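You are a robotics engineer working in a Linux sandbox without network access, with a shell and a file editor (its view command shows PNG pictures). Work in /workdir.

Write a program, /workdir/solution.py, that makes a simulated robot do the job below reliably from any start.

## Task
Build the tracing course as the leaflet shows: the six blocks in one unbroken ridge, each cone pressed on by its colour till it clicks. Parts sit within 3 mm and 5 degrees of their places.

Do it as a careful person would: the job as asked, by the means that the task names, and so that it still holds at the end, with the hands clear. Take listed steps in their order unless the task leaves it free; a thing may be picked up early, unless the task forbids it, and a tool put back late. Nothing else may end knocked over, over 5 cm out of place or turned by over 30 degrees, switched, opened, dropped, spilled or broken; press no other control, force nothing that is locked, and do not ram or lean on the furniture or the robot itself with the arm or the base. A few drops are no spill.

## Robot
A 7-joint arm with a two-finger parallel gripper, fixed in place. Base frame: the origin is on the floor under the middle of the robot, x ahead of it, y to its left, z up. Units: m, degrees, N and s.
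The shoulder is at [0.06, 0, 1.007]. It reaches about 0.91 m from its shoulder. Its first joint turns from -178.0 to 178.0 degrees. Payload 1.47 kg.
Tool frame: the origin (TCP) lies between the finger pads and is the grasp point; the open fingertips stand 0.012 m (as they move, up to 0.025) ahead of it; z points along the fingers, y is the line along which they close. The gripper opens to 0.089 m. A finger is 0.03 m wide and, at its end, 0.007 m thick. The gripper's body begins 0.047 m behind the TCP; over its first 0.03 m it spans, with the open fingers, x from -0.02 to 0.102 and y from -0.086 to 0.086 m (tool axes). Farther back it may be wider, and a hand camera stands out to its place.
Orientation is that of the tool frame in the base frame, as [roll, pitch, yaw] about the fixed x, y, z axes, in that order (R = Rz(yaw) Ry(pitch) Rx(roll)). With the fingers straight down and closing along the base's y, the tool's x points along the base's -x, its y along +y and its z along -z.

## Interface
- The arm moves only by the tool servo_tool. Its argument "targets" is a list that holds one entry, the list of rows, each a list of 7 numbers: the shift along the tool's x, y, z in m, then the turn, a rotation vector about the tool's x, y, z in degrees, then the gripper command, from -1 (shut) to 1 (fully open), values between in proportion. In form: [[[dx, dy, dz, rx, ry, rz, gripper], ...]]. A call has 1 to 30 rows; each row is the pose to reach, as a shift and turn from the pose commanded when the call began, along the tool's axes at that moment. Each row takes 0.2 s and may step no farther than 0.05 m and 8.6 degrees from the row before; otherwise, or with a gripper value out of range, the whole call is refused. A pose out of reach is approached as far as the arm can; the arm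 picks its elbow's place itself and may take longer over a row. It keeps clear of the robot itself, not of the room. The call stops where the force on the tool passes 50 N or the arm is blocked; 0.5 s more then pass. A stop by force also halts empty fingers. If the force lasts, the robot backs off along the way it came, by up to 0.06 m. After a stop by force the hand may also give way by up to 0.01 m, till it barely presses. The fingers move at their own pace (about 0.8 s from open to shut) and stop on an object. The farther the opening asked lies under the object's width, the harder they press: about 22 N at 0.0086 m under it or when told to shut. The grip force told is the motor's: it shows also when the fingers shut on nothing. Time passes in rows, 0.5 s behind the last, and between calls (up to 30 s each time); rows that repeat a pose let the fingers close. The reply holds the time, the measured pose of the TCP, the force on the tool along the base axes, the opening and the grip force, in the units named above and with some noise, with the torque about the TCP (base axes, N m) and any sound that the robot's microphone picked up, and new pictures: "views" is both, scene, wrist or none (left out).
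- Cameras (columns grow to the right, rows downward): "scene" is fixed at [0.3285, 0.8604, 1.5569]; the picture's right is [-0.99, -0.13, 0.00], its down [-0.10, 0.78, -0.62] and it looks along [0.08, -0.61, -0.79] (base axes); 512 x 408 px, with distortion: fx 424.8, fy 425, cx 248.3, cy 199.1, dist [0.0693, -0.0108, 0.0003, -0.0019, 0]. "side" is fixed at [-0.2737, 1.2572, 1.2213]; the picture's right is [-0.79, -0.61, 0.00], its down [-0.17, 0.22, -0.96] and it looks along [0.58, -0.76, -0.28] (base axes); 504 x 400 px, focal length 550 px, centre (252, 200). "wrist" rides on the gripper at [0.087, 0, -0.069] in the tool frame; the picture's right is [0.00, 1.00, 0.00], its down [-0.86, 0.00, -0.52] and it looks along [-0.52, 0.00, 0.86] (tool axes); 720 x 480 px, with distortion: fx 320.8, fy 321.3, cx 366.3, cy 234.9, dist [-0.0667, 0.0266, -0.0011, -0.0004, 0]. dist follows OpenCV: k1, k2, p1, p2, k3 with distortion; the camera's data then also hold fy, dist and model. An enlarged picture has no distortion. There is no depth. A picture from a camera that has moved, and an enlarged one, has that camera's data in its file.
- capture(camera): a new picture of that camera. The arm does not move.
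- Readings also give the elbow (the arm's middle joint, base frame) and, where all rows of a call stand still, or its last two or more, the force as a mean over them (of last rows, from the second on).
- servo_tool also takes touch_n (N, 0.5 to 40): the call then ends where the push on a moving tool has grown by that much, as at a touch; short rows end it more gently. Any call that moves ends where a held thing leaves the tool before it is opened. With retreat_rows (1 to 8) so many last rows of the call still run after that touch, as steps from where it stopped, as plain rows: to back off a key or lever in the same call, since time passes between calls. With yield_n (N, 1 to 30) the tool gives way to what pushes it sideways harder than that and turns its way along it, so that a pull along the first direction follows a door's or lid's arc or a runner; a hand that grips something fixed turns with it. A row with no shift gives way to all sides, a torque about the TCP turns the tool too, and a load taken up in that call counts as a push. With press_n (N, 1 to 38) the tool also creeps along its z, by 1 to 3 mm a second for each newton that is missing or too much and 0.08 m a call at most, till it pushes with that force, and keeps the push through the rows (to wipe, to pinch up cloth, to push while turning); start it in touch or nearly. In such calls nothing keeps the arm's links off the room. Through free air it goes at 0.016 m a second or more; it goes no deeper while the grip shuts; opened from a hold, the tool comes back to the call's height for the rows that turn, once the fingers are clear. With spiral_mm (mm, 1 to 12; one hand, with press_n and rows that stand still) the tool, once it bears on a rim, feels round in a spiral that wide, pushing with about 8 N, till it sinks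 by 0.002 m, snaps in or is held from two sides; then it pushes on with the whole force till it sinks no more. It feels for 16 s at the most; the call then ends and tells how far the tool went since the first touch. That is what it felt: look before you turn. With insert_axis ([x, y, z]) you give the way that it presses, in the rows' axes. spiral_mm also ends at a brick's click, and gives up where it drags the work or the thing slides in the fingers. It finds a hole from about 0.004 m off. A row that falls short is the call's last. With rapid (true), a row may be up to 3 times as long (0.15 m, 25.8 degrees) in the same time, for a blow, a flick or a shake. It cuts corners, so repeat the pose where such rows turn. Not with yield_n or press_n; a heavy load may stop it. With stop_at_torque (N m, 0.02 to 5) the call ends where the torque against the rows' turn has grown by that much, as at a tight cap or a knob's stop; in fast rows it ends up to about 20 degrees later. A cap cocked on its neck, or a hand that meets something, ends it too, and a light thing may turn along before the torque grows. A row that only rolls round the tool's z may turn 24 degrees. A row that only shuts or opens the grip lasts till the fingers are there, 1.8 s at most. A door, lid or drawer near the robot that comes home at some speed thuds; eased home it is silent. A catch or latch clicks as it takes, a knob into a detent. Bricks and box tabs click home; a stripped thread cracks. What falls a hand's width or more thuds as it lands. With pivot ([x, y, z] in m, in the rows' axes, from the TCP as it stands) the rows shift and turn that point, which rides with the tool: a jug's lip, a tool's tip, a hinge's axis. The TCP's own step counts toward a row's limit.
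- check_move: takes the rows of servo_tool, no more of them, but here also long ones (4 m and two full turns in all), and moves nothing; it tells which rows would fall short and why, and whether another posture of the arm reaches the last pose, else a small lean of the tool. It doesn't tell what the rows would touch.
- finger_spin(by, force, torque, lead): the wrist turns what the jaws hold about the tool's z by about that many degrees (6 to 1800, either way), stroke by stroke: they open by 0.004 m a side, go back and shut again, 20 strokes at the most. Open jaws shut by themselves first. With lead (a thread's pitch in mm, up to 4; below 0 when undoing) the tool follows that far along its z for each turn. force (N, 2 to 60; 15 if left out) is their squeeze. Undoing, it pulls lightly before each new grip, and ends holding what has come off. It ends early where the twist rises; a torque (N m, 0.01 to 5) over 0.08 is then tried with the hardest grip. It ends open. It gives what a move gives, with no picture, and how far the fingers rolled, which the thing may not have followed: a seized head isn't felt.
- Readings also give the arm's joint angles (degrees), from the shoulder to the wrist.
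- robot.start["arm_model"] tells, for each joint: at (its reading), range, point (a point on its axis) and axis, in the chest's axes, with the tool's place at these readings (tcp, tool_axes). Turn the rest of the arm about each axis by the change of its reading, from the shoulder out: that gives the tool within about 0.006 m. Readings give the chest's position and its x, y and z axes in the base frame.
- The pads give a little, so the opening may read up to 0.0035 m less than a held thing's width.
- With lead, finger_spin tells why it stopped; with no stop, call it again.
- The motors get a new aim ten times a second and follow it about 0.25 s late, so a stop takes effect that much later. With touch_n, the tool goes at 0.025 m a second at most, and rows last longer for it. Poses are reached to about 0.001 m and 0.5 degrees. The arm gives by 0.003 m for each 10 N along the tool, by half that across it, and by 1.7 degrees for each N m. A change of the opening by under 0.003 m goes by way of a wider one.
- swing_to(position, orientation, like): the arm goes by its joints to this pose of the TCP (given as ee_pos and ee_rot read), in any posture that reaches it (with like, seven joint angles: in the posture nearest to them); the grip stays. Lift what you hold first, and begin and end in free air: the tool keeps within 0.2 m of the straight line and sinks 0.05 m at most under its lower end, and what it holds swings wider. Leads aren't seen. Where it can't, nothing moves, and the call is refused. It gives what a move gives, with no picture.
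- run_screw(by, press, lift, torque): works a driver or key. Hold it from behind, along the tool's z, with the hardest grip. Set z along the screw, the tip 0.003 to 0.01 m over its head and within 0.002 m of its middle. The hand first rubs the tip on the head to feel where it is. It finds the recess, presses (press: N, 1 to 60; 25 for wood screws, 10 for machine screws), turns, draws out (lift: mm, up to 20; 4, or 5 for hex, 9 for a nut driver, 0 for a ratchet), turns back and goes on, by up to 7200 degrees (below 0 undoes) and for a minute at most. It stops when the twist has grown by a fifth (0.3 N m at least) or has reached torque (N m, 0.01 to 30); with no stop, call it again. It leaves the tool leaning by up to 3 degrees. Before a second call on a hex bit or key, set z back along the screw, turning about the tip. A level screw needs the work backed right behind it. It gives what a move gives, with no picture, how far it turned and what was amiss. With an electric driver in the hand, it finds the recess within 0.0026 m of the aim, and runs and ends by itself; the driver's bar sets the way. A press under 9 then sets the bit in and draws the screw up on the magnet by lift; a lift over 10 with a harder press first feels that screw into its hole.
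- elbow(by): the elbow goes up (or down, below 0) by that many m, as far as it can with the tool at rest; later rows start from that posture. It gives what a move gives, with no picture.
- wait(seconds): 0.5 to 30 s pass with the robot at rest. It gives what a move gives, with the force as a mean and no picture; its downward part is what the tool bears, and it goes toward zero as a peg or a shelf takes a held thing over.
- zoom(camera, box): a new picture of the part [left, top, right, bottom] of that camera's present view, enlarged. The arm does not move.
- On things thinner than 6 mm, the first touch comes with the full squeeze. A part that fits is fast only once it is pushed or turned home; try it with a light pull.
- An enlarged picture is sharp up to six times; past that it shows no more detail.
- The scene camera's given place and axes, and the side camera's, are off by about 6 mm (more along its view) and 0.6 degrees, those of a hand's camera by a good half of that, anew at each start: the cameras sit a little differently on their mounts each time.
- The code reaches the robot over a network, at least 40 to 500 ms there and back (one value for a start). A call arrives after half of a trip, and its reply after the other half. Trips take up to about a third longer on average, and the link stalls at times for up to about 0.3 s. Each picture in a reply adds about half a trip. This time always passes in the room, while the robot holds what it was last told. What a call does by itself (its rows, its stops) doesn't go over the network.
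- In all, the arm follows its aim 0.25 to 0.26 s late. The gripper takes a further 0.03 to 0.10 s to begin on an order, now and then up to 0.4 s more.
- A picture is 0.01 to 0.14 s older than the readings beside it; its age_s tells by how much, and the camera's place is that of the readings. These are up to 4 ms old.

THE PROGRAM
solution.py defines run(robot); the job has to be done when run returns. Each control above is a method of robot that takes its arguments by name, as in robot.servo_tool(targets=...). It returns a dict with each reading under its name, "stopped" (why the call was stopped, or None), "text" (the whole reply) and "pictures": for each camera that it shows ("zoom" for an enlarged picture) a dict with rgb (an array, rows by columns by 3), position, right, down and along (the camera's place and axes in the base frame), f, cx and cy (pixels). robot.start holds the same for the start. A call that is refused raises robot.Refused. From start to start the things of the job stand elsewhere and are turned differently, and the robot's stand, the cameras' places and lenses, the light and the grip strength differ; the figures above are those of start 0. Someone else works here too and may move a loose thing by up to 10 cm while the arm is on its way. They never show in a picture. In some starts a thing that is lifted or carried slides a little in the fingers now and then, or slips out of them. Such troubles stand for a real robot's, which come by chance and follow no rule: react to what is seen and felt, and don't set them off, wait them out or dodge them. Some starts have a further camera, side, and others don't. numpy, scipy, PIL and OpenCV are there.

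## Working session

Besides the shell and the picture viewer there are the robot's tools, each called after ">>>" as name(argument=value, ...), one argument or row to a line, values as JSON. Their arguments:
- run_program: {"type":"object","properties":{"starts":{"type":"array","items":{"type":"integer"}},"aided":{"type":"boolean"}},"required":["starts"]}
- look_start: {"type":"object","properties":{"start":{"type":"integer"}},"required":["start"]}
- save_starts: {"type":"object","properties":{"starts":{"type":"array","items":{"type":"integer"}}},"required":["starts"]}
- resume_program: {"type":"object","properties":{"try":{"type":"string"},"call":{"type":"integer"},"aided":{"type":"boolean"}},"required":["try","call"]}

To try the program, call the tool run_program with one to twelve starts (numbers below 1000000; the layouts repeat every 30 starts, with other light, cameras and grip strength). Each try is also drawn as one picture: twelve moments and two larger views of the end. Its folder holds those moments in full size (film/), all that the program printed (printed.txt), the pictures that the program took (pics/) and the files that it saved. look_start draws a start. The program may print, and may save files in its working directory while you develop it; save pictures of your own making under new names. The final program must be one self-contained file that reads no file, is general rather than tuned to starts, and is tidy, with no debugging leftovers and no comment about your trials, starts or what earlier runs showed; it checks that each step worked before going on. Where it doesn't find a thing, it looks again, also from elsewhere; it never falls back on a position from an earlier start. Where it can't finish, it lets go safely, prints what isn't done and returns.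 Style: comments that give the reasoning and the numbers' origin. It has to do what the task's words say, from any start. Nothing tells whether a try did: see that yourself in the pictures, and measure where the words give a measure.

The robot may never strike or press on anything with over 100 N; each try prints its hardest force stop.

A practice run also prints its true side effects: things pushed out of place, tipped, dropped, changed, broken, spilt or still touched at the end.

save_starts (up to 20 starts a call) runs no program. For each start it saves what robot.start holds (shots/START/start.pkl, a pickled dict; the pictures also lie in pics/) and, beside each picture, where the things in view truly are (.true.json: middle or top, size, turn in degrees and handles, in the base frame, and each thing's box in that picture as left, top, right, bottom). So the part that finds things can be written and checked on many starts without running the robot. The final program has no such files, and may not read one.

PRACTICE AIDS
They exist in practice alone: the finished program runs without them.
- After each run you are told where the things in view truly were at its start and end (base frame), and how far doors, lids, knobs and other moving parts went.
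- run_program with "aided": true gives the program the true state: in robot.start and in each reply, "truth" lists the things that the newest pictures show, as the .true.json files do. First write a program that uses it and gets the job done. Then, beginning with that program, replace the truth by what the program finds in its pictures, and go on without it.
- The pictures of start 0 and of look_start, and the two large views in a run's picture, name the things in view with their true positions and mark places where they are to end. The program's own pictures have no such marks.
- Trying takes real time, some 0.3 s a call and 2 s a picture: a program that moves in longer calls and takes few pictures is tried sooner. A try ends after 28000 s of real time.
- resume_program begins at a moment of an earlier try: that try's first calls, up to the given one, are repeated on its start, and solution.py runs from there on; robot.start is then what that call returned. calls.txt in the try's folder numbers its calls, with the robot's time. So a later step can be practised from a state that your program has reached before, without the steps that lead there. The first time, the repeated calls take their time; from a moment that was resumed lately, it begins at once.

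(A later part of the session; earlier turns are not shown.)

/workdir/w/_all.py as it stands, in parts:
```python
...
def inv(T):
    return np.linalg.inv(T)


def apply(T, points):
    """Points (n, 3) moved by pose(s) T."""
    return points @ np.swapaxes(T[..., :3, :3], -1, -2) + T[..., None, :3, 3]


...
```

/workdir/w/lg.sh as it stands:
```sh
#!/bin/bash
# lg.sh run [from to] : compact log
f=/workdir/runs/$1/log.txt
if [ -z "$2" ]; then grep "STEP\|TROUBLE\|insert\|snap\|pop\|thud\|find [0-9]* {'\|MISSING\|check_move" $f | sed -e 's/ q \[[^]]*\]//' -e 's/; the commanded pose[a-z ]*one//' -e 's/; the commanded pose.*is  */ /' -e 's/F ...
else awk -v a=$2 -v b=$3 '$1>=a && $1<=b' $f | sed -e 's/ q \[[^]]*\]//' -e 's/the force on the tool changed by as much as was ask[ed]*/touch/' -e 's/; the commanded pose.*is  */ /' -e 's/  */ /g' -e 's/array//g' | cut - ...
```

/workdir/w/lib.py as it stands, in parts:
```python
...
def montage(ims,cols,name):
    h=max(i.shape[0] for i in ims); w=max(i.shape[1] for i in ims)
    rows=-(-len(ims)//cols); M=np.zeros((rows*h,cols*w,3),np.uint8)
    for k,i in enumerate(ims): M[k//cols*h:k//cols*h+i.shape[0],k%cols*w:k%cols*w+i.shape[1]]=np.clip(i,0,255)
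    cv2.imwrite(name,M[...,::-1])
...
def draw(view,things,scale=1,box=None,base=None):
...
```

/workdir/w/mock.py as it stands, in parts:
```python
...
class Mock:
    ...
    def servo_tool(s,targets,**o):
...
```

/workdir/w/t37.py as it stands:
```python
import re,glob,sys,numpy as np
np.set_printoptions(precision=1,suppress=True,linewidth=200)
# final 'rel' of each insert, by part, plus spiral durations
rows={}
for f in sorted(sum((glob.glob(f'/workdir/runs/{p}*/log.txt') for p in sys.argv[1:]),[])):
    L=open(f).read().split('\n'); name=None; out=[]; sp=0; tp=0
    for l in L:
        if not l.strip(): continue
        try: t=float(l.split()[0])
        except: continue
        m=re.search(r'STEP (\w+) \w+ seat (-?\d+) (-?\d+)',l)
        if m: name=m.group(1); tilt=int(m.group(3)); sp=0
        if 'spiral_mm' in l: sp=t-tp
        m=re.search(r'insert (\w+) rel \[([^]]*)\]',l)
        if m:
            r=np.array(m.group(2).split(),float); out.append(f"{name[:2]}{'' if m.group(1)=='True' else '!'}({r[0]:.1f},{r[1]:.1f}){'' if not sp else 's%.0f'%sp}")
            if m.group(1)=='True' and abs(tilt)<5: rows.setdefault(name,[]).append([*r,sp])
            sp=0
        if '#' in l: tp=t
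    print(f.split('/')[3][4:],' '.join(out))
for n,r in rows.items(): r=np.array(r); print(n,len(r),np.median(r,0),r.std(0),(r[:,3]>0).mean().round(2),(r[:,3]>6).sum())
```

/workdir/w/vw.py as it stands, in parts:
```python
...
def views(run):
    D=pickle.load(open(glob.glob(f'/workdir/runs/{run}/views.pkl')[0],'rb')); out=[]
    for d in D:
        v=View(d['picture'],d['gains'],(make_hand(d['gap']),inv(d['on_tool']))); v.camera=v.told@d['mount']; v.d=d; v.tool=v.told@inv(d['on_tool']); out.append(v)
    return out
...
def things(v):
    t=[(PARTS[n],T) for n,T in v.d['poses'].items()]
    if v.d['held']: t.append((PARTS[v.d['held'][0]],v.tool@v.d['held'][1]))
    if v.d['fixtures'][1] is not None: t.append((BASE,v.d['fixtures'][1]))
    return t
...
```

>>> run_program(
  starts=[71,73,74,78,79,80,82,83,88,89,91,70],
  aided=true,
)

```text
start 71: the program ran to its end; ended at 593 s after 328 calls; force stops 0; side effects: none; picture: runs/033_start71/film.png
truly, at the start (base frame, m): course base middle [0.368, 0.514, 0.757], turned -150.0 degrees; ramp block middle [0.52, 0.113, 0.757], turned 105.0 degrees; arch block middle [0.56, 0.457, 0.775], turned -40.0 degrees; step block middle [0.41, 0.387, 0.777], turned -130.0 degrees; hollow block middle [0.717, 0.264, 0.751], turned -122.0 degrees; peak block middle [0.33, 0.267, 0.769], turned -5.0 degrees; wave block middle [0.58, 0.373, 0.769], turned -99.0 degrees; start cone middle [0.527, 0.542, 0.774], turned -53.0 degrees; finish cone middle [0.476, 0.181, 0.774], turned 65.0 degrees; course kit board middle [0.51, 0.356, 0.746], turned -48.0 degrees
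truly, at the end (base frame, m): course base middle [0.368, 0.514, 0.757], turned -150.0 degrees; ramp block middle [0.443, 0.558, 0.778], turned -150.0 degrees; arch block middle [0.413, 0.541, 0.783], turned -150.0 degrees; step block middle [0.382, 0.524, 0.784], turned -150.0 degrees; hollow block middle [0.352, 0.507, 0.783], turned -150.0 degrees; peak block middle [0.321, 0.49, 0.785], turned -150.0 degrees; wave block middle [0.291, 0.472, 0.772], turned -150.0 degrees; start cone middle [0.473, 0.576, 0.785], turned -8.0 degrees; finish cone middle [0.26, 0.454, 0.776], turned 157.0 degrees; course kit board middle [0.51, 0.356, 0.746], turned -48.0 degrees
Looking again: the step block does not sit right.
Looking again: the red cone does not go home.
All parts are in place.
t 592.5 cpu 63 steps 11

start 73: the program ran to its end; ended at 346 s after 201 calls; force stops 0; side effects: none; picture: runs/033_start73/film.png
truly, at the start (base frame, m): course base middle [0.432, -0.355, 0.763], turned 179.0 degrees; ramp block middle [0.265, -0.181, 0.757], turned -159.0 degrees; arch block middle [0.471, -0.461, 0.775], turned -173.0 degrees; step block middle [0.532, -0.213, 0.777], turned 180.0 degrees; hollow block middle [0.299, -0.485, 0.777], turned 19.0 degrees; peak block middle [0.462, -0.205, 0.781], turned -89.0 degrees; wave block middle [0.36, -0.457, 0.769], turned -147.0 degrees; start cone middle [0.528, -0.504, 0.774], turned 77.0 degrees; finish cone middle [0.432, -0.179, 0.762], turned -8.0 degrees; course kit board middle [0.432, -0.355, 0.746], turned 179.0 degrees
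truly, at the end (base frame, m): course base middle [0.432, -0.355, 0.763], turned 179.0 degrees; ramp block middle [0.519, -0.358, 0.781], turned 178.0 degrees; arch block middle [0.485, -0.356, 0.787], turned 179.0 degrees; step block middle [0.45, -0.356, 0.789], turned 179.0 degrees; hollow block middle [0.415, -0.355, 0.789], turned 179.0 degrees; peak block middle [0.38, -0.354, 0.793], turned 178.0 degrees; wave block middle [0.344, -0.353, 0.781], turned 179.0 degrees; start cone middle [0.555, -0.358, 0.786], turned 105.0 degrees; finish cone middle [0.309, -0.352, 0.786], turned 82.0 degrees; course kit board middle [0.432, -0.355, 0.746], turned 179.0 degrees; course leaflet middle [0.556, -0.671, 0.873], turned -176.0 degrees
All parts are in place.
t 346.3 cpu 38 steps 8

start 74: the program ran to its end; ended at 430 s after 208 calls; force stops 0; side effects: none; picture: runs/033_start74/film.png
truly, at the start (base frame, m): course base middle [0.317, -0.329, 0.762], turned -18.0 degrees; ramp block middle [0.264, -0.212, 0.769], turned 50.0 degrees; arch block middle [0.417, -0.452, 0.775], turned -176.0 degrees; step block middle [0.568, -0.386, 0.765], turned -160.0 degrees; hollow block middle [0.216, -0.44, 0.777], turned -90.0 degrees; peak block middle [0.526, -0.228, 0.781], turned 133.0 degrees; wave block middle [0.316, -0.492, 0.769], turned 41.0 degrees; start cone middle [0.53, -0.441, 0.774], turned 87.0 degrees; finish cone middle [0.375, -0.195, 0.774], turned -58.0 degrees; course kit board middle [0.383, -0.345, 0.746], turned 176.0 degrees
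truly, at the end (base frame, m): course base middle [0.317, -0.329, 0.762], turned -18.0 degrees; ramp block middle [0.233, -0.301, 0.779], turned -18.0 degrees; arch block middle [0.266, -0.312, 0.785], turned -18.0 degrees; step block middle [0.3, -0.323, 0.788], turned -18.0 degrees; hollow block middle [0.333, -0.334, 0.788], turned -18.0 degrees; peak block middle [0.366, -0.345, 0.792], turned -18.0 degrees; wave block middle [0.399, -0.356, 0.78], turned -18.0 degrees; start cone middle [0.2, -0.29, 0.784], turned -65.0 degrees; finish cone middle [0.433, -0.367, 0.786], turned 95.0 degrees; course kit board middle [0.383, -0.345, 0.746], turned 176.0 degrees
All parts are in place.
t 429.0 cpu 40 steps 8

start 78: the program ran to its end; ended at 396 s after 234 calls; force stops 0; side effects: none; picture: runs/033_start78/film.png
truly, at the start (base frame, m): course base middle [0.35, -0.336, 0.763], turned 179.0 degrees; ramp block middle [0.089, -0.309, 0.757], turned -25.0 degrees; arch block middle [0.39, -0.442, 0.775], turned -173.0 degrees; step block middle [0.489, -0.267, 0.777], turned 148.0 degrees; hollow block middle [0.191, -0.485, 0.777], turned -46.0 degrees; peak block middle [0.384, -0.203, 0.781], turned 162.0 degrees; wave block middle [0.342, -0.471, 0.769], turned -78.0 degrees; start cone middle [0.47, -0.395, 0.774], turned 104.0 degrees; finish cone middle [0.28, -0.196, 0.774], turned -168.0 degrees; course kit board middle [0.35, -0.336, 0.746], turned 179.0 degrees
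truly, at the end (base frame, m): course base middle [0.349, -0.334, 0.763], turned 178.0 degrees; ramp block middle [0.437, -0.337, 0.781], turned 178.0 degrees; arch block middle [0.402, -0.335, 0.787], turned 177.0 degrees; step block middle [0.367, -0.334, 0.789], turned 177.0 degrees; hollow block middle [0.332, -0.333, 0.789], turned 178.0 degrees; peak block middle [0.297, -0.332, 0.793], turned 178.0 degrees; wave block middle [0.262, -0.331, 0.781], turned 178.0 degrees; start cone middle [0.472, -0.338, 0.786], turned 178.0 degrees; finish cone middle [0.227, -0.329, 0.786], turned -96.0 degrees; course kit board middle [0.35, -0.336, 0.746], turned 179.0 degrees; course leaflet middle [0.386, -0.639, 0.873], turned 178.0 degrees
Looking again: stopped in row 14: the held thing left the tool; the commanded pose is now the measured one.
All parts are in place.
t 395.7 cpu 47 steps 9

start 79: the program ran to its end; ended at 456 s after 221 calls; force stops 0; side effects: none; picture: runs/033_start79/film.png
truly, at the start (base frame, m): course base middle [0.535, 0.403, 0.762], turned 90.0 degrees; ramp block middle [0.453, 0.179, 0.769], turned -38.0 degrees; arch block middle [0.602, 0.348, 0.775], turned -81.0 degrees; step block middle [0.419, 0.395, 0.777], turned -79.0 degrees; hollow block middle [0.538, 0.088, 0.765], turned -25.0 degrees; peak block middle [0.371, 0.321, 0.781], turned -67.0 degrees; wave block middle [0.63, 0.212, 0.769], turned -68.0 degrees; start cone middle [0.608, 0.427, 0.774], turned -89.0 degrees; finish cone middle [0.315, 0.253, 0.749], turned -99.0 degrees; course kit board middle [0.498, 0.304, 0.746], turned -89.0 degrees
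truly, at the end (base frame, m): course base middle [0.535, 0.403, 0.762], turned 90.0 degrees; ramp block middle [0.535, 0.316, 0.781], turned 90.0 degrees; arch block middle [0.535, 0.35, 0.786], turned 90.0 degrees; step block middle [0.535, 0.385, 0.788], turned 90.0 degrees; hollow block middle [0.535, 0.421, 0.788], turned 90.0 degrees; peak block middle [0.535, 0.456, 0.791], turned 90.0 degrees; wave block middle [0.535, 0.491, 0.778], turned 89.0 degrees; start cone middle [0.535, 0.28, 0.786], turned 148.0 degrees; finish cone middle [0.535, 0.526, 0.783], turned 83.0 degrees; course kit board middle [0.499, 0.304, 0.746], turned -89.0 degrees
All parts are in place.
t 455.4 cpu 40 steps 9

start 80: the program ran to its end; ended at 360 s after 199 calls; force stops 0; side effects: none; picture: runs/033_start80/film.png
truly, at the start (base frame, m): course base middle [0.446, 0.304, 0.763], turned 79.0 degrees; ramp block middle [0.314, 0.244, 0.769], turned 149.0 degrees; arch block middle [0.555, 0.392, 0.775], turned -82.0 degrees; step block middle [0.356, 0.539, 0.765], turned -11.0 degrees; hollow block middle [0.603, 0.261, 0.777], turned -156.0 degrees; peak block middle [0.296, 0.433, 0.781], turned -74.0 degrees; wave block middle [0.593, 0.34, 0.769], turned 56.0 degrees; start cone middle [0.514, 0.561, 0.762], turned -104.0 degrees; finish cone middle [0.307, 0.309, 0.774], turned -150.0 degrees; course kit board middle [0.45, 0.35, 0.746], turned -90.0 degrees
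truly, at the end (base frame, m): course base middle [0.446, 0.304, 0.763], turned 79.0 degrees; ramp block middle [0.429, 0.218, 0.781], turned 79.0 degrees; arch block middle [0.435, 0.252, 0.787], turned 79.0 degrees; step block middle [0.443, 0.286, 0.789], turned 79.0 degrees; hollow block middle [0.449, 0.321, 0.789], turned 79.0 degrees; peak block middle [0.456, 0.355, 0.793], turned 79.0 degrees; wave block middle [0.463, 0.389, 0.781], turned 79.0 degrees; start cone middle [0.422, 0.183, 0.786], turned 116.0 degrees; finish cone middle [0.47, 0.425, 0.786], turned 3.0 degrees; course kit board middle [0.45, 0.35, 0.746], turned -90.0 degrees
All parts are in place.
t 359.6 cpu 38 steps 8

start 82: the program ran to its end; ended at 427 s after 216 calls; force stops 0; side effects: none; picture: runs/033_start82/film.png
truly, at the start (base frame, m): course base middle [0.3, -0.35, 0.763], turned -180.0 degrees; ramp block middle [0.18, -0.42, 0.769], turned 167.0 degrees; arch block middle [0.342, -0.455, 0.775], turned -172.0 degrees; step block middle [0.426, -0.266, 0.777], turned -72.0 degrees; hollow block middle [0.104, -0.487, 0.765], turned 19.0 degrees; peak block middle [0.357, -0.26, 0.781], turned 67.0 degrees; wave block middle [0.299, -0.528, 0.762], turned -79.0 degrees; start cone middle [0.42, -0.462, 0.774], turned -180.0 degrees; finish cone middle [0.282, -0.269, 0.774], turned 9.0 degrees; course kit board middle [0.3, -0.35, 0.746], turned -180.0 degrees; course leaflet middle [0.352, -0.664, 0.873], turned 178.0 degrees
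truly, at the end (base frame, m): course base middle [0.3, -0.349, 0.763], turned 180.0 degrees; ramp block middle [0.387, -0.35, 0.781], turned 180.0 degrees; arch block middle [0.352, -0.349, 0.787], turned 180.0 degrees; step block middle [0.318, -0.349, 0.789], turned 180.0 degrees; hollow block middle [0.283, -0.349, 0.789], turned 180.0 degrees; peak block middle [0.248, -0.349, 0.793], turned 180.0 degrees; wave block middle [0.212, -0.348, 0.781], turned 179.0 degrees; start cone middle [0.423, -0.35, 0.786], turned -124.0 degrees; finish cone middle [0.177, -0.348, 0.786], turned -49.0 degrees; course kit board middle [0.3, -0.35, 0.746], turned 180.0 degrees; course leaflet middle [0.352, -0.664, 0.873], turned 178.0 degrees
All parts are in place.
t 426.7 cpu 41 steps 8

start 83: the program ran to its end; ended at 768 s after 353 calls; force stops 0; side effects: none; picture: runs/033_start83/film.png
truly, at the start (base frame, m): course base middle [0.098, -0.343, 0.759], turned 16.0 degrees; ramp block middle [0.103, -0.172, 0.751], turned 50.0 degrees; arch block middle [0.342, -0.455, 0.775], turned -172.0 degrees; step block middle [0.433, -0.174, 0.765], turned -98.0 degrees; hollow block middle [0.102, -0.496, 0.751], turned 120.0 degrees; peak block middle [0.32, -0.292, 0.781], turned -14.0 degrees; wave block middle [0.271, -0.453, 0.769], turned -55.0 degrees; start cone middle [0.426, -0.337, 0.774], turned 38.0 degrees; finish cone middle [0.207, -0.163, 0.762], turned -111.0 degrees; course kit board middle [0.3, -0.35, 0.746], turned 180.0 degrees; course leaflet middle [0.338, -0.672, 0.873], turned -173.0 degrees
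truly, at the end (base frame, m): course base middle [0.097, -0.343, 0.759], turned 16.0 degrees; ramp block middle [0.012, -0.367, 0.772], turned 16.0 degrees; arch block middle [0.045, -0.357, 0.779], turned 16.0 degrees; step block middle [0.079, -0.348, 0.784], turned 16.0 degrees; hollow block middle [0.112, -0.338, 0.786], turned 16.0 degrees; peak block middle [0.146, -0.328, 0.792], turned 16.0 degrees; wave block middle [0.18, -0.319, 0.781], turned 16.0 degrees; start cone middle [-0.022, -0.376, 0.775], turned -122.0 degrees; finish cone middle [0.214, -0.309, 0.789], turned -15.0 degrees; course kit board middle [0.3, -0.35, 0.746], turned 180.0 degrees
Looking again: the ramp block has slid too far in the fingers.
Looking again: the ramp block does not go home.
All parts are in place.
t 767.5 cpu 90 steps 13

start 88: the program ran to its end; ended at 452 s after 257 calls; force stops 0; side effects: none; picture: runs/033_start88/film.png
truly, at the start (base frame, m): course base middle [0.45, 0.381, 0.762], turned -95.0 degrees; ramp block middle [0.292, 0.326, 0.769], turned -28.0 degrees; arch block middle [0.537, 0.502, 0.775], turned -79.0 degrees; step block middle [0.356, 0.663, 0.765], turned 87.0 degrees; hollow block middle [0.57, 0.365, 0.777], turned -43.0 degrees; peak block middle [0.292, 0.51, 0.781], turned -152.0 degrees; wave block middle [0.618, 0.461, 0.751], turned -55.0 degrees; start cone middle [0.444, 0.633, 0.762], turned 138.0 degrees; finish cone middle [0.317, 0.417, 0.774], turned 141.0 degrees; course kit board middle [0.434, 0.456, 0.746], turned -87.0 degrees
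truly, at the end (base frame, m): course base middle [0.45, 0.381, 0.762], turned -95.0 degrees; ramp block middle [0.458, 0.468, 0.781], turned -95.0 degrees; arch block middle [0.455, 0.433, 0.786], turned -95.0 degrees; step block middle [0.452, 0.398, 0.788], turned -95.0 degrees; hollow block middle [0.449, 0.363, 0.788], turned -95.0 degrees; peak block middle [0.446, 0.328, 0.791], turned -95.0 degrees; wave block middle [0.442, 0.294, 0.779], turned -95.0 degrees; start cone middle [0.461, 0.503, 0.786], turned 164.0 degrees; finish cone middle [0.439, 0.258, 0.784], turned -128.0 degrees; course kit board middle [0.434, 0.456, 0.746], turned -87.0 degrees; course leaflet middle [0.766, 0.542, 0.873], turned -79.0 degrees
All parts are in place.
t 452.3 cpu 45 steps 10

start 89: the program ran to its end; ended at 380 s after 207 calls; force stops 0; side effects: none; picture: runs/033_start89/film.png
truly, at the start (base frame, m): course base middle [0.455, 0.427, 0.763], turned -90.0 degrees; ramp block middle [0.312, 0.293, 0.769], turned -151.0 degrees; arch block middle [0.56, 0.468, 0.775], turned -82.0 degrees; step block middle [0.329, 0.643, 0.765], turned 147.0 degrees; hollow block middle [0.475, 0.241, 0.765], turned 70.0 degrees; peak block middle [0.398, 0.469, 0.781], turned -86.0 degrees; wave block middle [0.583, 0.378, 0.769], turned -163.0 degrees; start cone middle [0.492, 0.591, 0.774], turned 92.0 degrees; finish cone middle [0.276, 0.404, 0.749], turned 73.0 degrees; green t-shirt middle [0.64, -0.093, 0.765]
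truly, at the end (base frame, m): course base middle [0.455, 0.427, 0.763], turned -90.0 degrees; ramp block middle [0.456, 0.514, 0.781], turned -90.0 degrees; arch block middle [0.456, 0.479, 0.787], turned -90.0 degrees; step block middle [0.455, 0.444, 0.789], turned -91.0 degrees; hollow block middle [0.455, 0.409, 0.789], turned -90.0 degrees; peak block middle [0.455, 0.374, 0.793], turned -90.0 degrees; wave block middle [0.454, 0.339, 0.781], turned -90.0 degrees; start cone middle [0.456, 0.55, 0.786], turned 109.0 degrees; finish cone middle [0.454, 0.304, 0.786], turned -57.0 degrees; course kit board middle [0.455, 0.427, 0.746], turned -90.0 degrees; course leaflet middle [0.749, 0.503, 0.873], turned -94.0 degrees
All parts are in place.
t 379.8 cpu 38 steps 8

start 91: the program ran to its end; ended at 436 s after 246 calls; force stops 0; side effects: none; picture: runs/033_start91/film.png
truly, at the start (base frame, m): course base middle [0.497, 0.405, 0.763], turned -94.0 degrees; ramp block middle [0.34, 0.289, 0.769], turned -67.0 degrees; arch block middle [0.605, 0.439, 0.775], turned -86.0 degrees; step block middle [0.394, 0.619, 0.751], turned -65.0 degrees; hollow block middle [0.639, 0.317, 0.777], turned -57.0 degrees; peak block middle [0.364, 0.478, 0.781], turned 91.0 degrees; wave block middle [0.674, 0.362, 0.757], turned 91.0 degrees; start cone middle [0.564, 0.504, 0.774], turned 158.0 degrees; finish cone middle [0.346, 0.357, 0.774], turned 85.0 degrees
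truly, at the end (base frame, m): course base middle [0.497, 0.405, 0.763], turned -94.0 degrees; ramp block middle [0.504, 0.493, 0.781], turned -94.0 degrees; arch block middle [0.501, 0.458, 0.787], turned -94.0 degrees; step block middle [0.498, 0.423, 0.789], turned -94.0 degrees; hollow block middle [0.496, 0.388, 0.789], turned -94.0 degrees; peak block middle [0.493, 0.353, 0.793], turned -94.0 degrees; wave block middle [0.49, 0.318, 0.781], turned -94.0 degrees; start cone middle [0.507, 0.528, 0.786], turned -15.0 degrees; finish cone middle [0.488, 0.283, 0.786], turned 155.0 degrees; course kit board middle [0.497, 0.405, 0.746], turned -94.0 degrees; course leaflet middle [0.823, 0.453, 0.873], turned -97.0 degrees
All parts are in place.
t 436.0 cpu 46 steps 10

start 70: the program ran to its end; ended at 352 s after 207 calls; force stops 0; side effects: none; picture: runs/033_start70/film.png
truly, at the start (base frame, m): course base middle [0.306, -0.349, 0.761], turned 161.0 degrees; ramp block middle [0.262, -0.21, 0.757], turned -14.0 degrees; arch block middle [0.521, -0.442, 0.775], turned -169.0 degrees; step block middle [0.618, -0.216, 0.777], turned -81.0 degrees; hollow block middle [0.341, -0.497, 0.777], turned -143.0 degrees; peak block middle [0.488, -0.299, 0.781], turned -61.0 degrees; wave block middle [0.423, -0.473, 0.769], turned -77.0 degrees; start cone middle [0.54, -0.48, 0.774], turned 34.0 degrees; finish cone middle [0.38, -0.178, 0.762], turned -29.0 degrees; course kit board middle [0.473, -0.339, 0.746], turned -177.0 degrees; course leaflet middle [0.488, -0.634, 0.873], turned 179.0 degrees
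truly, at the end (base frame, m): course base middle [0.305, -0.349, 0.761], turned 161.0 degrees; ramp block middle [0.386, -0.378, 0.785], turned 161.0 degrees; arch block middle [0.353, -0.366, 0.788], turned 161.0 degrees; step block middle [0.319, -0.355, 0.788], turned 161.0 degrees; hollow block middle [0.287, -0.343, 0.785], turned 161.0 degrees; peak block middle [0.254, -0.332, 0.787], turned 161.0 degrees; wave block middle [0.221, -0.32, 0.772], turned 161.0 degrees; start cone middle [0.42, -0.389, 0.792], turned 51.0 degrees; finish cone middle [0.188, -0.309, 0.775], turned -63.0 degrees; course kit board middle [0.473, -0.34, 0.746], turned -177.0 degrees; course leaflet middle [0.488, -0.634, 0.873], turned 179.0 degrees
All parts are in place.
t 352.1 cpu 39 steps 8
```

```bash
cd /workdir && export OMP_NUM_THREADS=1 OPENBLAS_NUM_THREADS=1; python3 w/t37.py 033; for r in 71 83; do echo == $r; ./w/lg.sh 033_start$r | grep -v "find" | cut -c1-150; done; for f in runs/033_*/log.txt; do grep -B1 " swing " $f | grep -o "#[0-9]* [a-z]*\|q \[[^]]*\]" | paste -sd' ' | sed "s|^|$(basename $(dirname $f)) |" ; done | grep swing | cut -c1-300
```

```text
start70 ra(-1.8,-0.3) ar(-0.0,-0.2) st(-0.3,0.1) ho(0.5,-0.5) pe(0.6,-0.1) wa(0.5,-0.5) gr(0.1,0.6) re(0.7,-0.2)
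start71 ra(0.5,-0.4) ar(0.6,-0.3) st(1.2,1.0) ho(0.5,-0.2) pe(0.4,-0.7) wa(1.0,1.1) gr(1.0,1.1)s4 re!(-1.0,-1.0) re!(-0.5,-1.0) re!(-1.3,-1.4) re(1.8,1.7)s9
start73 ra(-0.2,0.3) ar(0.4,-0.6) st(-0.4,-0.3) ho(0.3,-0.0) pe(0.2,0.0) wa(0.8,-0.2) gr(2.4,-0.9)s5 re(0.9,0.1)s4
start74 ra(-0.3,0.2) ar(1.1,0.2) st(0.9,-0.2) ho(1.5,-0.3) pe(1.1,-0.3) wa!(1.0,-0.1) wa(1.7,0.2) gr(0.6,-0.0) re(1.5,0.3)s4
start78 ra(-1.6,0.2) ar(0.2,-0.4) st(1.2,0.2) ho(0.0,-0.3) pe(0.7,-0.5) wa(0.6,-0.3) gr(2.1,-0.2)s4 re(0.4,5.0)
start79 ra(-1.6,0.5) ar(-0.6,0.8) st(-1.2,-0.3) ho(-0.5,0.9) pe(-0.3,0.2) wa(-0.4,0.2) gr(1.0,1.5) re(0.7,0.1)s4
start80 ra(0.3,0.6) ar(1.7,0.6) st(1.7,0.4) ho(-0.5,-1.3)s4 pe(1.7,0.1) wa!(1.1,0.7) wa(1.6,0.1) gr(0.9,-1.1) re(-0.7,0.4)
start82 ra(0.1,0.1) ar(0.6,0.3) st(-0.2,0.2) ho(-0.2,-0.3) pe(0.6,-0.2) wa(1.7,-0.6)s19 gr(2.3,1.2)s5 re(-0.0,0.5)
start83 ra!(-1.5,-0.4) ra!(0.1,1.1) ra!(-0.1,0.4) ra(1.0,-1.3)s5 ar(-0.5,-1.1) st(-0.4,-1.0) ho(-0.4,-1.1) pe(-0.3,-0.9)s4 wa(0.4,-1.3) gr(-0.4,0.3)s3 re(1.1,2.4)s8
start88 ra(-2.2,-0.3)s5 ar(-0.4,-0.2) st(-0.4,-0.9) ho(0.4,-0.5) pe(0.1,-0.6) wa(-0.1,-1.0) gr(0.7,-0.5)s4 re(1.5,0.9)s6
start89 ra(-0.2,0.2) ar(0.2,-0.3) st(-0.8,-0.6) ho(-0.1,-0.1) pe(-0.0,-0.3) wa(-0.3,-0.6) gr(0.2,-0.7) re(1.0,0.3)
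start91 ra(-1.8,0.4)s4 ar(-0.3,0.2) st(-0.6,0.2) ho(0.1,0.5) pe(-0.1,0.5) wa(-0.0,0.5) gr(-0.2,0.3) re(1.4,-0.4)
ramp 11 [-0.3  0.2 -0.7  0. ] [0.9 0.3 1.7 1.7] 0.18 0
arch 12 [ 0.2 -0.2  0.9  0. ] [0.7 0.5 0.7 0. ] 0.0 0
step 11 [-0.3  0.1 -0.6  0. ] [0.9 0.5 0.6 0. ] 0.0 0
hollow 10 [ 0.1 -0.3  0.3  0. ] [0.6 0.6 0.3 1.3] 0.1 0
peak 11 [ 0.2 -0.2  0.1  0. ] [0.6 0.4 0.4 1.3] 0.09 0
green 8 [ 0.8  0.3 -0.4  1.6] [1.1 0.7 2.4 2.1] 0.5 0
red 8 [ 0.8  0.3 -1.4  0. ] [0.7 1.6 0.8 2.3] 0.38 0
wave 8 [ 0.5 -0.2  0.6  0. ] [0.8 0.5 0.3 0. ] 0.0 0
== 71
 24.3 STEP ramp block seat 0 -4 22
 75.4 insert True rel [ 0.5 -0.4 0.4] [ 0.3 -0.1 -0.3]
 78.2 STEP arch block seat 0 -4 22
 119.2 insert True rel [ 0.6 -0.3 1.1] [ 0. 0.4 -0.1]
 122.3 STEP step block seat 0 4 22
 154.9 insert True rel [1.2 1. 0.3] [-0.1 0.2 0.3]
 157.7 TROUBLE the step block does not sit right
 178.5 STEP hollow block park 0 0 34
 215.9 STEP hollow block park -30 60 34
 242.1 STEP hollow block seat 0 -7 22
 274.1 insert True rel [ 0.5 -0.2 0.2] [-0. 0.2 0. ]
 276.8 STEP peak block seat 0 -7 22
 313.3 insert True rel [ 0.4 -0.7 0.8] [-0.3 0. 0. ]
 316.0 STEP wave block seat 0 -7 22
 361.9 insert True rel [1. 1.1 0. ] [ 0.1 0.6 -0.3]
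 365.2 STEP green cone seat 10 13 19
 402.8 #220 servo 3 {'press_n': 4, 'spiral_mm': 3} [476.5 579.8 797.7] stopped in row 3: it sank and bears again, or is held from two sides; snap
 402.8 insert True rel [1. 1.1 0.8] [ 0.6 -0.7 0.4]
 405.5 STEP red cone seat 0 -5 19
 449.2 insert False rel [-1. -1. -1.] [-0.2 -0.2 0. ]
 462.1 insert False rel [-0.5 -1. -0.9] [-0. -0.3 0.3]
 475.2 insert False rel [-1.3 -1.4 -0.9] [0.1 0. 0. ]
 477.0 TROUBLE the red cone does not go home
 523.4 STEP red cone seat 0 7 19
 569.9 #308 servo 3 {'press_n': 4, 'spiral_mm': 3} [254.8 454.2 788.9] stopped in row 3: it sank and bears again, or is held from two sides; snap
 569.9 insert True rel [ 1.8 1.7 -0.7] [-1. 0.2 -0.1]
== 83
 30.4 STEP ramp block park -20 -20 34
 86.0 STEP ramp block seat 70 -19 34
 109.0 TROUBLE the ramp block has slid too far in the fingers
 112.9 TROUBLE stopped in row 7: the held thing left the tool
 154.6 STEP ramp block park 45 -20 22
 209.6 STEP ramp block seat 70 -17 22
 238.8 insert False rel [-1.5 -0.4 11.5] [ 0.1 0. -0.2]
 243.2 insert False rel [ 0.1 1.1 11.9] [-0.1 0.2 -0.2]
 247.4 insert False rel [-0.1 0.4 11.6] [-0.2 0. 0.2]
 249.0 TROUBLE the ramp block does not go home
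 332.4 STEP ramp block seat 60 -27 22
 375.9 insert True rel [ 1. -1.3 1.1] [-0.2 0. 0.1]
 379.3 STEP arch block seat 0 3 22
 424.4 insert True rel [-0.5 -1.1 1.1] [ 0.1 1. -0.2]
 427.9 STEP step block seat 0 3 22
 470.1 insert True rel [-0.4 -1. -1.1] [-0.2 -0.2 0.1]
 473.6 STEP hollow block park 50 -40 34
 510.3 STEP hollow block seat -10 -7 22
 551.6 insert True rel [-0.4 -1.1 0.7] [ 0.3 0.4 -0. ]
 555.0 STEP peak block seat 0 3 22
 596.7 insert True rel [-0.3 -0.9 0.1] [-0. -0.1 0.1]
 600.2 STEP wave block seat 0 3 22
 639.8 insert True rel [ 0.4 -1.3 0.7] [-0.4 -0.1 0. ]
 643.7 STEP green cone seat 0 -3 19
 685.4 #311 servo 3 {'press_n': 4, 'spiral_mm': 3} [ -26. -378.6 786.6] stopped in row 3: it sank and bears again, or is held from two sides; snap
 685.4 insert True rel [-0.4 0.3 0.7] [ 0.3 -0.7 0.1]
 688.9 STEP red cone seat -10 -7 19
 734.5 #332 servo 3 {'press_n': 4, 'spiral_mm': 3} [ 219.2 -307.7 799.2] stopped in row 3: it sank and bears again, or is held from two sides; snap
 734.5 insert True rel [ 1.1 2.4 -0.3] [ 0. -0.5 -0.3]
033_start91 #104 elbow q [-120  -27  149   55   14  101   -7] #105 swing q [ 40  25   2  55  -1 100   0]
```

```bash
cd /workdir && ./w/lg.sh 033_start71 425 480 | grep -v judge; echo; ./w/lg.sh 033_start71 548 572 | grep -v judge
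```

```text
 426.9 #234 servo 22 [366.4 329.7 807.6] F [-0.4 0. 0.2] gap 0.0187 L 187 163 miss [-0.5 -0.6 -0.1] 0.3 
 431.9 #235 servo 22 [252.9 462.7 848. ] F [ 1.4 0.5 -0.5] gap 0.0187 L 179 154 miss [1.2 1. 0.8] 0.2 
 431.9 view 43
 431.9 held (([ 0.2, 1.1, -0.2]), ([-0.2, -0.1, -0. ]), 'err [-0.1 0.9 2.1] tilt 5/5')
 431.9 base [-0.2 2. 0.6] [ 0.5 -0. 0.4]
 433.8 #237 servo 4 {'touch_n': 4} [249.7 458.1 843.1] F [-0.2 -0.9 -0.3] gap 0.0187 L 7 1 miss [-0.5 0.1 -0.4] 0.3 
 436.0 #238 servo 8 {'touch_n': 4} [251.6 454.6 814. ] F [ 0.6 -0.2 -0.8] gap 0.0187 L 28 0 miss [-0. -0.9 -1.5] 0.3 
 437.3 #239 servo 4 {'touch_n': 4} [251.8 454.6 806.1] F [0. 0. 0.] gap 0.0187 L 9 0 miss [-0.3 0. 0.6] 0.5 
 437.3 view 44
 437.3 held (([ 0.3, 0.2, -0.2]), ([-0.3, -0.1, -0. ]), 'err [-0.5 1.7 1.4] tilt 6/6')
 437.3 base [-0. 0. -0.] [0.4 0. 0.2]
 440.9 #241 servo 21 {'touch_n': 3} [255.8 456. 796.9] F [-0.9 -0.8 0.4] gap 0.0187 stopped in row 12: touch 
 445.4 #242 servo 20 {'press_n': 4, 'yield_n': 1} [256.2 454. 788.1] F [-0.9 -0.5 2.6] gap 0.0187 L 0 0 miss [ 0.4 -2. -8.8] 0.2 
 447.6 #243 servo 8 {'press_n': 12} [256.4 454. 787.8] F [-3. -2.8 11. ] gap 0.0187 L 0 0 miss [ 0.2 0. -0.3] 0.1 
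 449.2 #244 servo 5 {'press_n': 1} [255.8 453.8 788.5] F [-0.4 1.2 2.3] gap 0.0187 L 0 0 miss [-0.6 -0.2 0.7] 0.2 
 449.2 insert False rel [-1. -1. -1.] [-0.2 -0.2 0. ]
 450.9 #245 servo 6 {'touch_n': 8} [251.8 454.9 804.8] F [ 0.4 -0.1 0.4] gap 0.0187 L 17 0 miss [-0.6 -0.1 -0.4] 0.4 
 450.9 view 45
 450.9 held (([ 0.1, 0. , -0.1]), ([-0.1, -0.1, -0. ]), 'err [-0.7 1.8 2.1] tilt 6/7')
 450.9 base [ 0.1 -0.1 -0.2] [0.2 0. 0. ]
 453.8 #247 servo 19 {'touch_n': 3} [255.8 456.3 796.9] F [-1.4 -0.4 1. ] gap 0.0187 stopped in row 10: touch 
 458.4 #248 servo 20 {'press_n': 4, 'yield_n': 1} [256.2 453.9 787.8] F [-0.8 -0.7 2.5] gap 0.0187 L 0 0 miss [ 0.4 -2.4 -9.1] 0.6 
 460.6 #249 servo 8 {'press_n': 12} [256.3 453.8 787.6] F [-2.3 -2.7 11. ] gap 0.0187 L 0 0 miss [ 0.1 -0.1 -0.2] 0.3 
 462.1 #250 servo 5 {'press_n': 1} [256.2 454.1 788.3] F [-0.1 0.4 2.6] gap 0.0187 L 0 0 miss [-0.1 0.3 0.7] 0.3 
 462.1 insert False rel [-0.5 -1. -0.9] [-0. -0.3 0.3]
 463.9 #251 servo 6 {'touch_n': 8} [251.2 454.4 805.7] F [-0.2 0.6 -0.1] gap 0.0187 L 17 0 miss [-1.1 -0.8 0.8] 0.3 
 463.9 view 46
 463.9 held (([ 0. , 0. , -0.1]), ([-0. , -0.1, -0. ]), 'err [-0.2 1.2 2.1] tilt 7/7')
 463.9 base [-0.2 -0.3 0.1] [ 0.2 0. -0.2]
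 466.9 #253 servo 21 {'touch_n': 3} [255.7 456.8 797.5] F [ 0.1 -0.3 1.3] gap 0.0187 stopped in row 10: touch 
 471.5 #254 servo 20 {'press_n': 4, 'yield_n': 1} [256.2 454. 788. ] F [-0.2 -0.7 2.5] gap 0.0187 L 0 0 miss [ 0.5 -2.8 -9.5] 0.2 
 473.6 #255 servo 8 {'press_n': 12} [256.4 454. 787.6] F [-1.7 -3. 11.6] gap 0.0187 L 0 0 miss [ 0.2 0. -0.4] 0.1 
 475.2 #256 servo 5 {'press_n': 1} [255.9 453.9 788.4] F [0.7 1.4 2.5] gap 0.0187 L 0 0 miss [-0.5 -0.1 0.8] 0.2 
 475.2 insert False rel [-1.3 -1.4 -0.9] [0.1 0. 0. ]
 477.0 #257 servo 6 {'touch_n': 8} [252.7 455. 804.5] F [-0.1 -0.3 1.2] gap 0.0187 L 17 0 miss [ 0.4 -0.8 -0.4] 0.1 
 477.0 TROUBLE the red cone does not go home
 478.5 #258 servo 4 [251. 461.3 847.9] F [-0.3 -0.2 0.1] gap 0.0187 L 43 0 miss [0.9 1.7 0.8] 0.0 

 548.5 #301 servo 21 [252. 463.7 846.6] F [-0.8 -0.4 -0.1] gap 0.0188 L 357 93 miss [-1.5 1.5 -1.4] 0.2 
 548.5 view 54
 548.5 held (([ 0.3, 1. , -0.2]), ([ 0.1, 0. , -0. ]), 'err [-1. -1.7 1.4] tilt 7/6')
 548.5 base [ 0. -0.1 0.5] [ 0.3 -0.1 0. ]
 551.4 #303 servo 9 {'touch_n': 4} [253.2 457.7 814.6] F [0.1 0.8 0. ] gap 0.0188 L 31 0 miss [ 1.8 -0.8 -1. ] 0.4 
 552.7 #304 servo 4 {'touch_n': 4} [251. 456.8 805.4] F [ 0.2 0. -0.8] gap 0.0188 L 9 0 miss [-1. -0.7 -0.2] 0.4 
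 552.7 view 55
 552.7 held (([ 0. , 0.1, -0.1]), ([-0.1, -0. , -0. ]), 'err [-0. -1.6 1.2] tilt 7/7')
 552.7 base [ 0.6 0.1 -0.3] [ 0. -0. -0.]
 555.9 #306 servo 19 {'touch_n': 3} [255.9 458.5 796.6] F [-0.4 0.8 0.2] gap 0.0188 stopped in row 11: touch 
 560.5 #307 servo 20 {'press_n': 4, 'yield_n': 1} [255.6 458.4 796.2] F [-0.1 0.1 3.9] gap 0.0188 L 0 0 miss [-0.3 -0.1 -0.4] 0.1 
 569.9 #308 servo 3 {'press_n': 4, 'spiral_mm': 3} [254.8 454.2 788.9] F [-0.4 -0.1 3.6] gap 0.0188 stopped in row 3: it sank and bears again, or is held from two sides; snap
 569.9 insert True rel [ 1.8 1.7 -0.7] [-1. 0.2 -0.1]
 571.0 #309 servo 2 [254.8 454.1 788.8] F [-0. -0.2 0.4] gap 0.0287 L 0 0 miss [ 0. -0.1 -0.1] 0.0 
```

```bash
cd /workdir && for r in 74 80; do t=$(grep "insert False" runs/033_start$r/log.txt | head -1 | awk '{print $1}'); echo == $r $t; ./w/lg.sh 033_start$r $(python3 -c "print($t-16, $t+16)") | grep -v judge; done
```

```text
== 74 302.9
 287.8 #136 servo 3 [ 317.2 -490. 806.8] F [ 0.3 0. -0.6] gap 0.022 L 21 0 miss [-0. -0.3 0.1] 0.4 
 291.6 #138 servo 12 [ 402.9 -354.1 877.9] F [-0.3 -1. -0.5] gap 0.022 L 174 59 miss [ 0.3 1.8 -0.5] 0.3 
 291.6 view 26
 291.6 held (([1. , 0.2, 0.3]), ([ 0.3, 0.3, -0.2]), 'err [ 0.9 0.1 -0.6] tilt 1/1')
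 291.6 base [-0.5 0.3 0.2] [ 0.1 -0. -0. ]
 295.3 #140 servo 8 {'touch_n': 4} [ 403.6 -356.3 852.5] F [ 0.2 -0.9 -0.6] gap 0.022 L 26 1 miss [-0.6 -0.4 0.1] 0.4 
 297.8 #141 servo 8 {'touch_n': 4} [ 404.6 -356.2 824.5] F [-0.7 -0.4 -0.3] gap 0.022 L 28 0 miss [0.5 0.1 0.1] 0.1 
 299.8 #142 servo 5 {'touch_n': 4} [ 403.8 -356.5 814.1] F [ 0.6 -0.2 -0.6] gap 0.022 L 10 0 miss [-0.3 -0.1 -0.3] 0.1 
 299.8 view 27
 299.8 held (([ 0.4, 0. , -0.7]), ([ 0. , -0.1, -0.1]), 'err [ 1. -0.5 0.4] tilt 1/0')
 299.8 base [-0.3 -0.3 -0.3] [0. 0. 0.1]
 302.9 #144 servo 20 {'touch_n': 3} [ 401.4 -355.9 809. ] F [ 0.7 -0.3 -0.9] gap 0.022 stopped in row 7: touch 
 302.9 insert False rel [ 1. -0.1 11.7] [-0.1 -0.2 -0.1]
 304.5 #145 servo 3 {'touch_n': 8} [ 402.7 -356.5 814.1] F [ 0.5 -1.3 0.2] gap 0.022 L 5 0 miss [-0.6 -0. 0.8] 0.4 
 304.5 view 28
 304.5 held (([ 0., 0., -0.]), ([-0. , 0.1, -0. ]), 'err [ 1. -0.4 0.4] tilt 1/0')
 304.5 base [-0.1 -0. -0.1] [0. 0. 0.]
 307.4 #147 servo 20 {'touch_n': 3} [ 401.5 -355.1 808.5] F [ 0.7 0.5 -0.3] gap 0.022 stopped in row 5: touch 
 312.3 #148 servo 20 {'press_n': 4, 'yield_n': 1} [ 402.3 -355.9 797.7] F [ 0.6 -0.3 2.3] gap 0.022 L 0 0 miss [ 0.8 -0.8 -10.8] 0.2 
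 312.3 insert True rel [1.7 0.2 0.5] [-0.3 0. -0. ]
 314.3 #149 servo 2 [ 402.2 -355.9 797.8] F [0. 0.2 0.3] gap 0.0316 L 0 0 miss [-0.1 0. 0.1] 0.1 
 316.2 #150 servo 5 [ 401.6 -354.8 865.1] F [0.6 1.3 0.8] gap 0.0316 L 68 0 miss [-0.9 0.1 -0.6] 0.1 
 316.2 view 29
 316.2 base [-0.1 0. 0.4] [ 0.1 -0. -0.1]
 316.2 confirm wave block moved [-0. 0.3 0.3] [0.5 0.2 0.1] err [-0.4 0.5 1.2] tilt 0/1
 316.2 STEP green cone seat 0 -1 19
== 80 257.0
 241.7 #128 servo 5 {'touch_n': 4} [594.4 342.2 785.7] F [0. 0. 0.] gap 0.0318 L 11 0 miss [-0.4 -0.3 -0. ] 0.2 
 243.2 #129 servo 2 [594.9 343.2 785.7] F [0.1 0. 0.2] gap 0.0219 L 0 0 miss [0.5 1. 0. ] 0.0 
 244.6 #130 servo 3 [594.5 342.8 805.8] F [0.1 1.3 0. ] gap 0.0219 L 21 0 miss [-0.4 -0.4 -0.4] 0.1 
 247.7 #132 servo 11 [462.6 394.2 879.3] F [-0.3 0.1 0.8] gap 0.0219 L 159 24 miss [-0.2 0.5 -0.7] 0.2 
 247.7 view 26
 247.7 held (([ 2. , -0.6, 0.7]), ([-0.1, 0.3, 0.1]), 'err [-0.5 0.6 0.4] tilt 0/1')
 247.7 base [-0.4 -0.2 0.2] [-0. -0. -0.1]
 250.8 #134 servo 8 {'touch_n': 4} [464.5 394.5 853.4] F [-0.2 0.5 -0.1] gap 0.0219 L 27 0 miss [0.6 0.2 0.6] 0.3 
 253.1 #135 servo 8 {'touch_n': 4} [463.8 393.9 823.7] F [-0.5 0.6 -1.1] gap 0.0219 L 29 0 miss [-0.1 -0.4 -1.1] 0.3 
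 254.6 #136 servo 4 {'touch_n': 4} [464.2 394.6 816.2] F [ 0. -0.2 -0.1] gap 0.0219 L 9 0 miss [0.3 0.3 1.4] 0.5 
 254.6 view 27
 254.6 held (([ 0.5, -0. , -0.7]), ([-0. , 0.1, 0. ]), 'err [0. 1.5 1. ] tilt 1/1')
 254.6 base [-0.1 -0.1 -0.2] [ 0.3 0. -0. ]
 257.0 #138 servo 21 {'touch_n': 3} [463.2 392.1 810.5] F [0.1 2.2 0.1] gap 0.0219 stopped in row 5: touch 
 257.0 insert False rel [ 1.1 0.7 12.6] [ 0.2 -0.1 -0.3]
 258.1 #139 servo 2 {'touch_n': 8} [463.6 391.9 813.9] F [-0.4 1. -1.1] gap 0.0219 L 4 0 miss [-0.6 -2. 0. ] 0.5 
 258.1 view 28
 258.1 held (([-0., 0., -0.]), ([-0. , -0.2, 0. ]), 'err [-0.5 0.6 0.7] tilt 1/0')
 258.1 base [ 0. 0.1 -0.3] [ 0.1 0. -0.1]
 261.0 #141 servo 20 {'touch_n': 3} [463.7 392. 806.9] F [ 1.1 1.5 -0.1] gap 0.0219 stopped in row 8: touch 
 265.8 #142 servo 20 {'press_n': 4, 'yield_n': 1} [463.6 392.6 797.9] F [-0.5 0.8 2.7] gap 0.0219 L 0 0 miss [-0.1 0.6 -9. ] 0.3 
 265.8 insert True rel [1.6 0.1 0.3] [-0.1 0.2 0.3]
 267.0 #143 servo 2 [463.3 391.8 795.4] F [ 0.1 -0.2 0.5] gap 0.0316 L 0 0 miss [-0.3 -0.8 -2.5] 0.2 
 268.7 #144 servo 5 [463.8 392.7 866.5] F [ 0.2 0.1 -0.1] gap 0.0316 L 71 0 miss [-0.1 1. 0.5] 0.0 
 268.7 view 29
 268.7 base [ 0.1 -0.1 0.5] [-0.2 -0.1 0.1]
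 268.7 confirm wave block moved [ 0.4 -0.2 0.2] [-0.2 0.1 0.4] err [-0.3 -0.3 1.1] tilt 0/0
 268.7 STEP green cone seat 10 10 19
 271.0 #146 servo 2 [463.8 392.4 866.2] F [ 0.2 -0. -0.2] gap 0.0287 L 0 0 miss [ 0. -0.3 -0.3] 0.0 
```

```bash
cd /workdir/w && export OMP_NUM_THREADS=1 OPENBLAS_NUM_THREADS=1 && cat > t42.py <<'E'
from vw import *
np.set_printoptions(precision=1,suppress=True,linewidth=200)
V=views('033_start71')
for i in (43,44,45,46,47,54,55,56,57,60):
    if i>=len(V): break
    v=V[i]; t=v.d['truth']['finish cone']; b=v.d['truth']['course base']
    c=np.array(t['centre'])
    B=v.d['fixtures'][1]
    print(i,round(v.d['t']),'cone',c*1e3,t['tilt'],'in tool',apply(inv(v.tool),c[None])[0]*1e3,'tool z',-v.tool[:3,2]*57.3,'| base',b['centre'],b['tilt'],'est z',B[:3,2]*57.3)
print(V[44].d['truth']['finish cone']); print(V[44].d['truth']['course base'])
print({k:(t['tilt']) for k,t in V[-1].d['truth'].items() if 'tilt' in t})
montage([draw(V[i],things(V[i]),3,(290,190,440,350)) for i in (44,46,55)],3,'m.png')
E
python3 t42.py
```

```text
43 432 cone [257. 464. 835.] 5 in tool [-3.5  0.8 12.9] tool z [-4.1  3.8 57. ] | base [0.368, 0.515, 0.757] 7 est z [-4.   3.7 57. ]
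44 437 cone [256. 455. 794.] 6 in tool [-3.1 -0.  12.2] tool z [-4.5  4.1 57. ] | base [0.368, 0.515, 0.757] 7 est z [-4.3  4.2 57. ]
45 451 cone [256. 455. 792.] 7 in tool [-3.1 -0.1 12.8] tool z [-4.4  5.2 56.9] | base [0.368, 0.515, 0.757] 7 est z [-4.3  4.2 57. ]
46 464 cone [255. 455. 793.] 7 in tool [-3.   0.2 12.7] tool z [-4.9  5.2 56.8] | base [0.368, 0.515, 0.757] 7 est z [-4.3  4.2 57. ]
47 489 cone [477. 182. 794.] 1 in tool [-2.9  1.1 12.4] tool z [-0.3  0.1 57.3] | base [0.368, 0.515, 0.757] 7 est z [-4.3  4.2 57. ]
54 548 cone [257. 465. 834.] 6 in tool [ 2.9  1.  12.5] tool z [-4.5  4.6 56.9] | base [0.368, 0.515, 0.757] 7 est z [-4.4  4.8 56.9]
55 553 cone [255. 458. 793.] 7 in tool [ 2.7  0.8 12.3] tool z [-4.2  5.1 56.9] | base [0.368, 0.515, 0.757] 7 est z [-4.4  4.8 56.9]
56 573 cone [260. 454. 776.] 4 in tool [ 0.5  3.  92.2] tool z [-4.2  3.9 57. ] | base [0.368, 0.514, 0.757] 4 est z [-4.4  4.8 56.9]
57 592 cone [260. 454. 776.] 4 in tool [125.7  69.8 291.5] tool z [ 2.9 -0.1 57.2] | base [0.368, 0.514, 0.757] 4 est z [-3.8  3.9 57. ]
60 592 cone [260. 454. 776.] 4 in tool [-375.8  -65.3  201.9] tool z [-11.3   1.   56.2] | base [0.368, 0.514, 0.757] 4 est z [-3.8  3.9 57. ]
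{'name': 'finish cone', 'centre': [0.256, 0.455, 0.794], 'size': [0.019, 0.019, 0.044], 'yaw': 23.0, 'tilt': 6, 'foot_top_z': [0.77, 0.817]}
{'name': 'course base', 'centre': [0.368, 0.515, 0.757], 'size': [0.276, 0.064, 0.022], 'yaw': -150.0, 'tilt': 7, 'foot_top_z': [0.739, 0.775]}
{'course base': 4, 'ramp block': 4, 'arch block': 4, 'step block': 4, 'hollow block': 4, 'peak block': 4, 'wave block': 4, 'start cone': 4, 'finish cone': 4, 'course kit board': 0, 'course leaflet': 0, 'yellow plug': 90, 'red plug': 90, 'white plug': 90}
```

View /workdir/w/m.png

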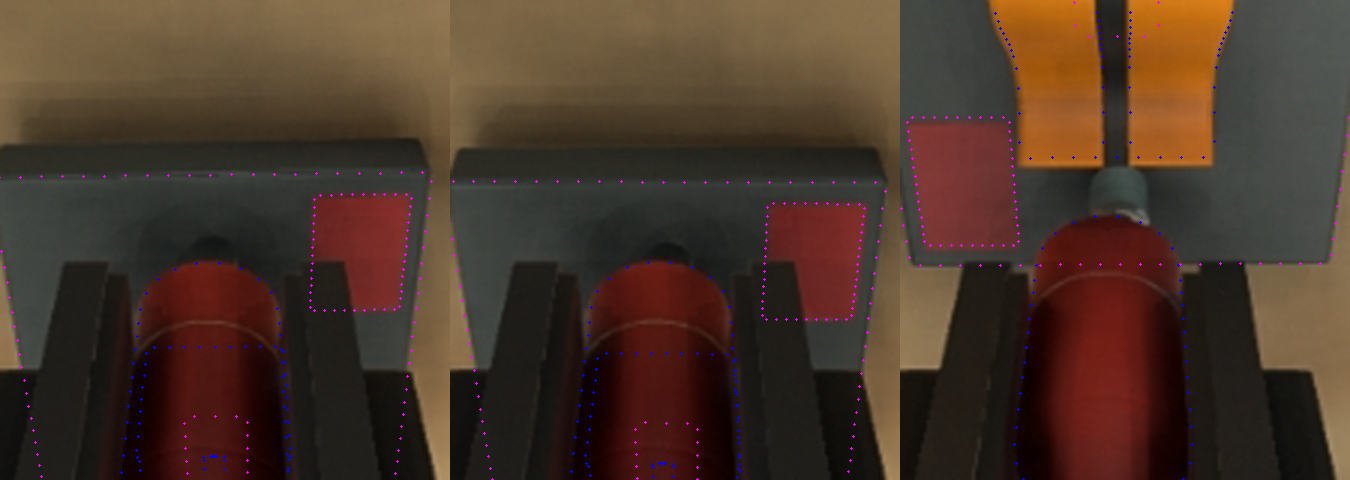

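```bash
cd /workdir && cat src/*.py > solution.py; cat >> solution.py <<'E'

def run(robot):
    def show(tag, rep): print(tag, np.round(np.array(rep['ee_pos']) * 1e3, 1), rep['ee_rot'], rep['contact_force'], rep['torque'], rep['time_s'], rep['stopped'], rep.get('heard'))
    rep = robot.start; show('start', rep)
    down = [0, 0, 1]
    for f, n in (8, 10), (12, 15), (20, 15):
        rep = robot.servo_tool(targets=[[[0, 0, 0, 0, 0, 0, -1]] * n], press_n=f, yield_n=1, insert_axis=down); show(f'yield {f}', rep)
        if rep.get('heard'): break
E
```

```text
(no output)
```

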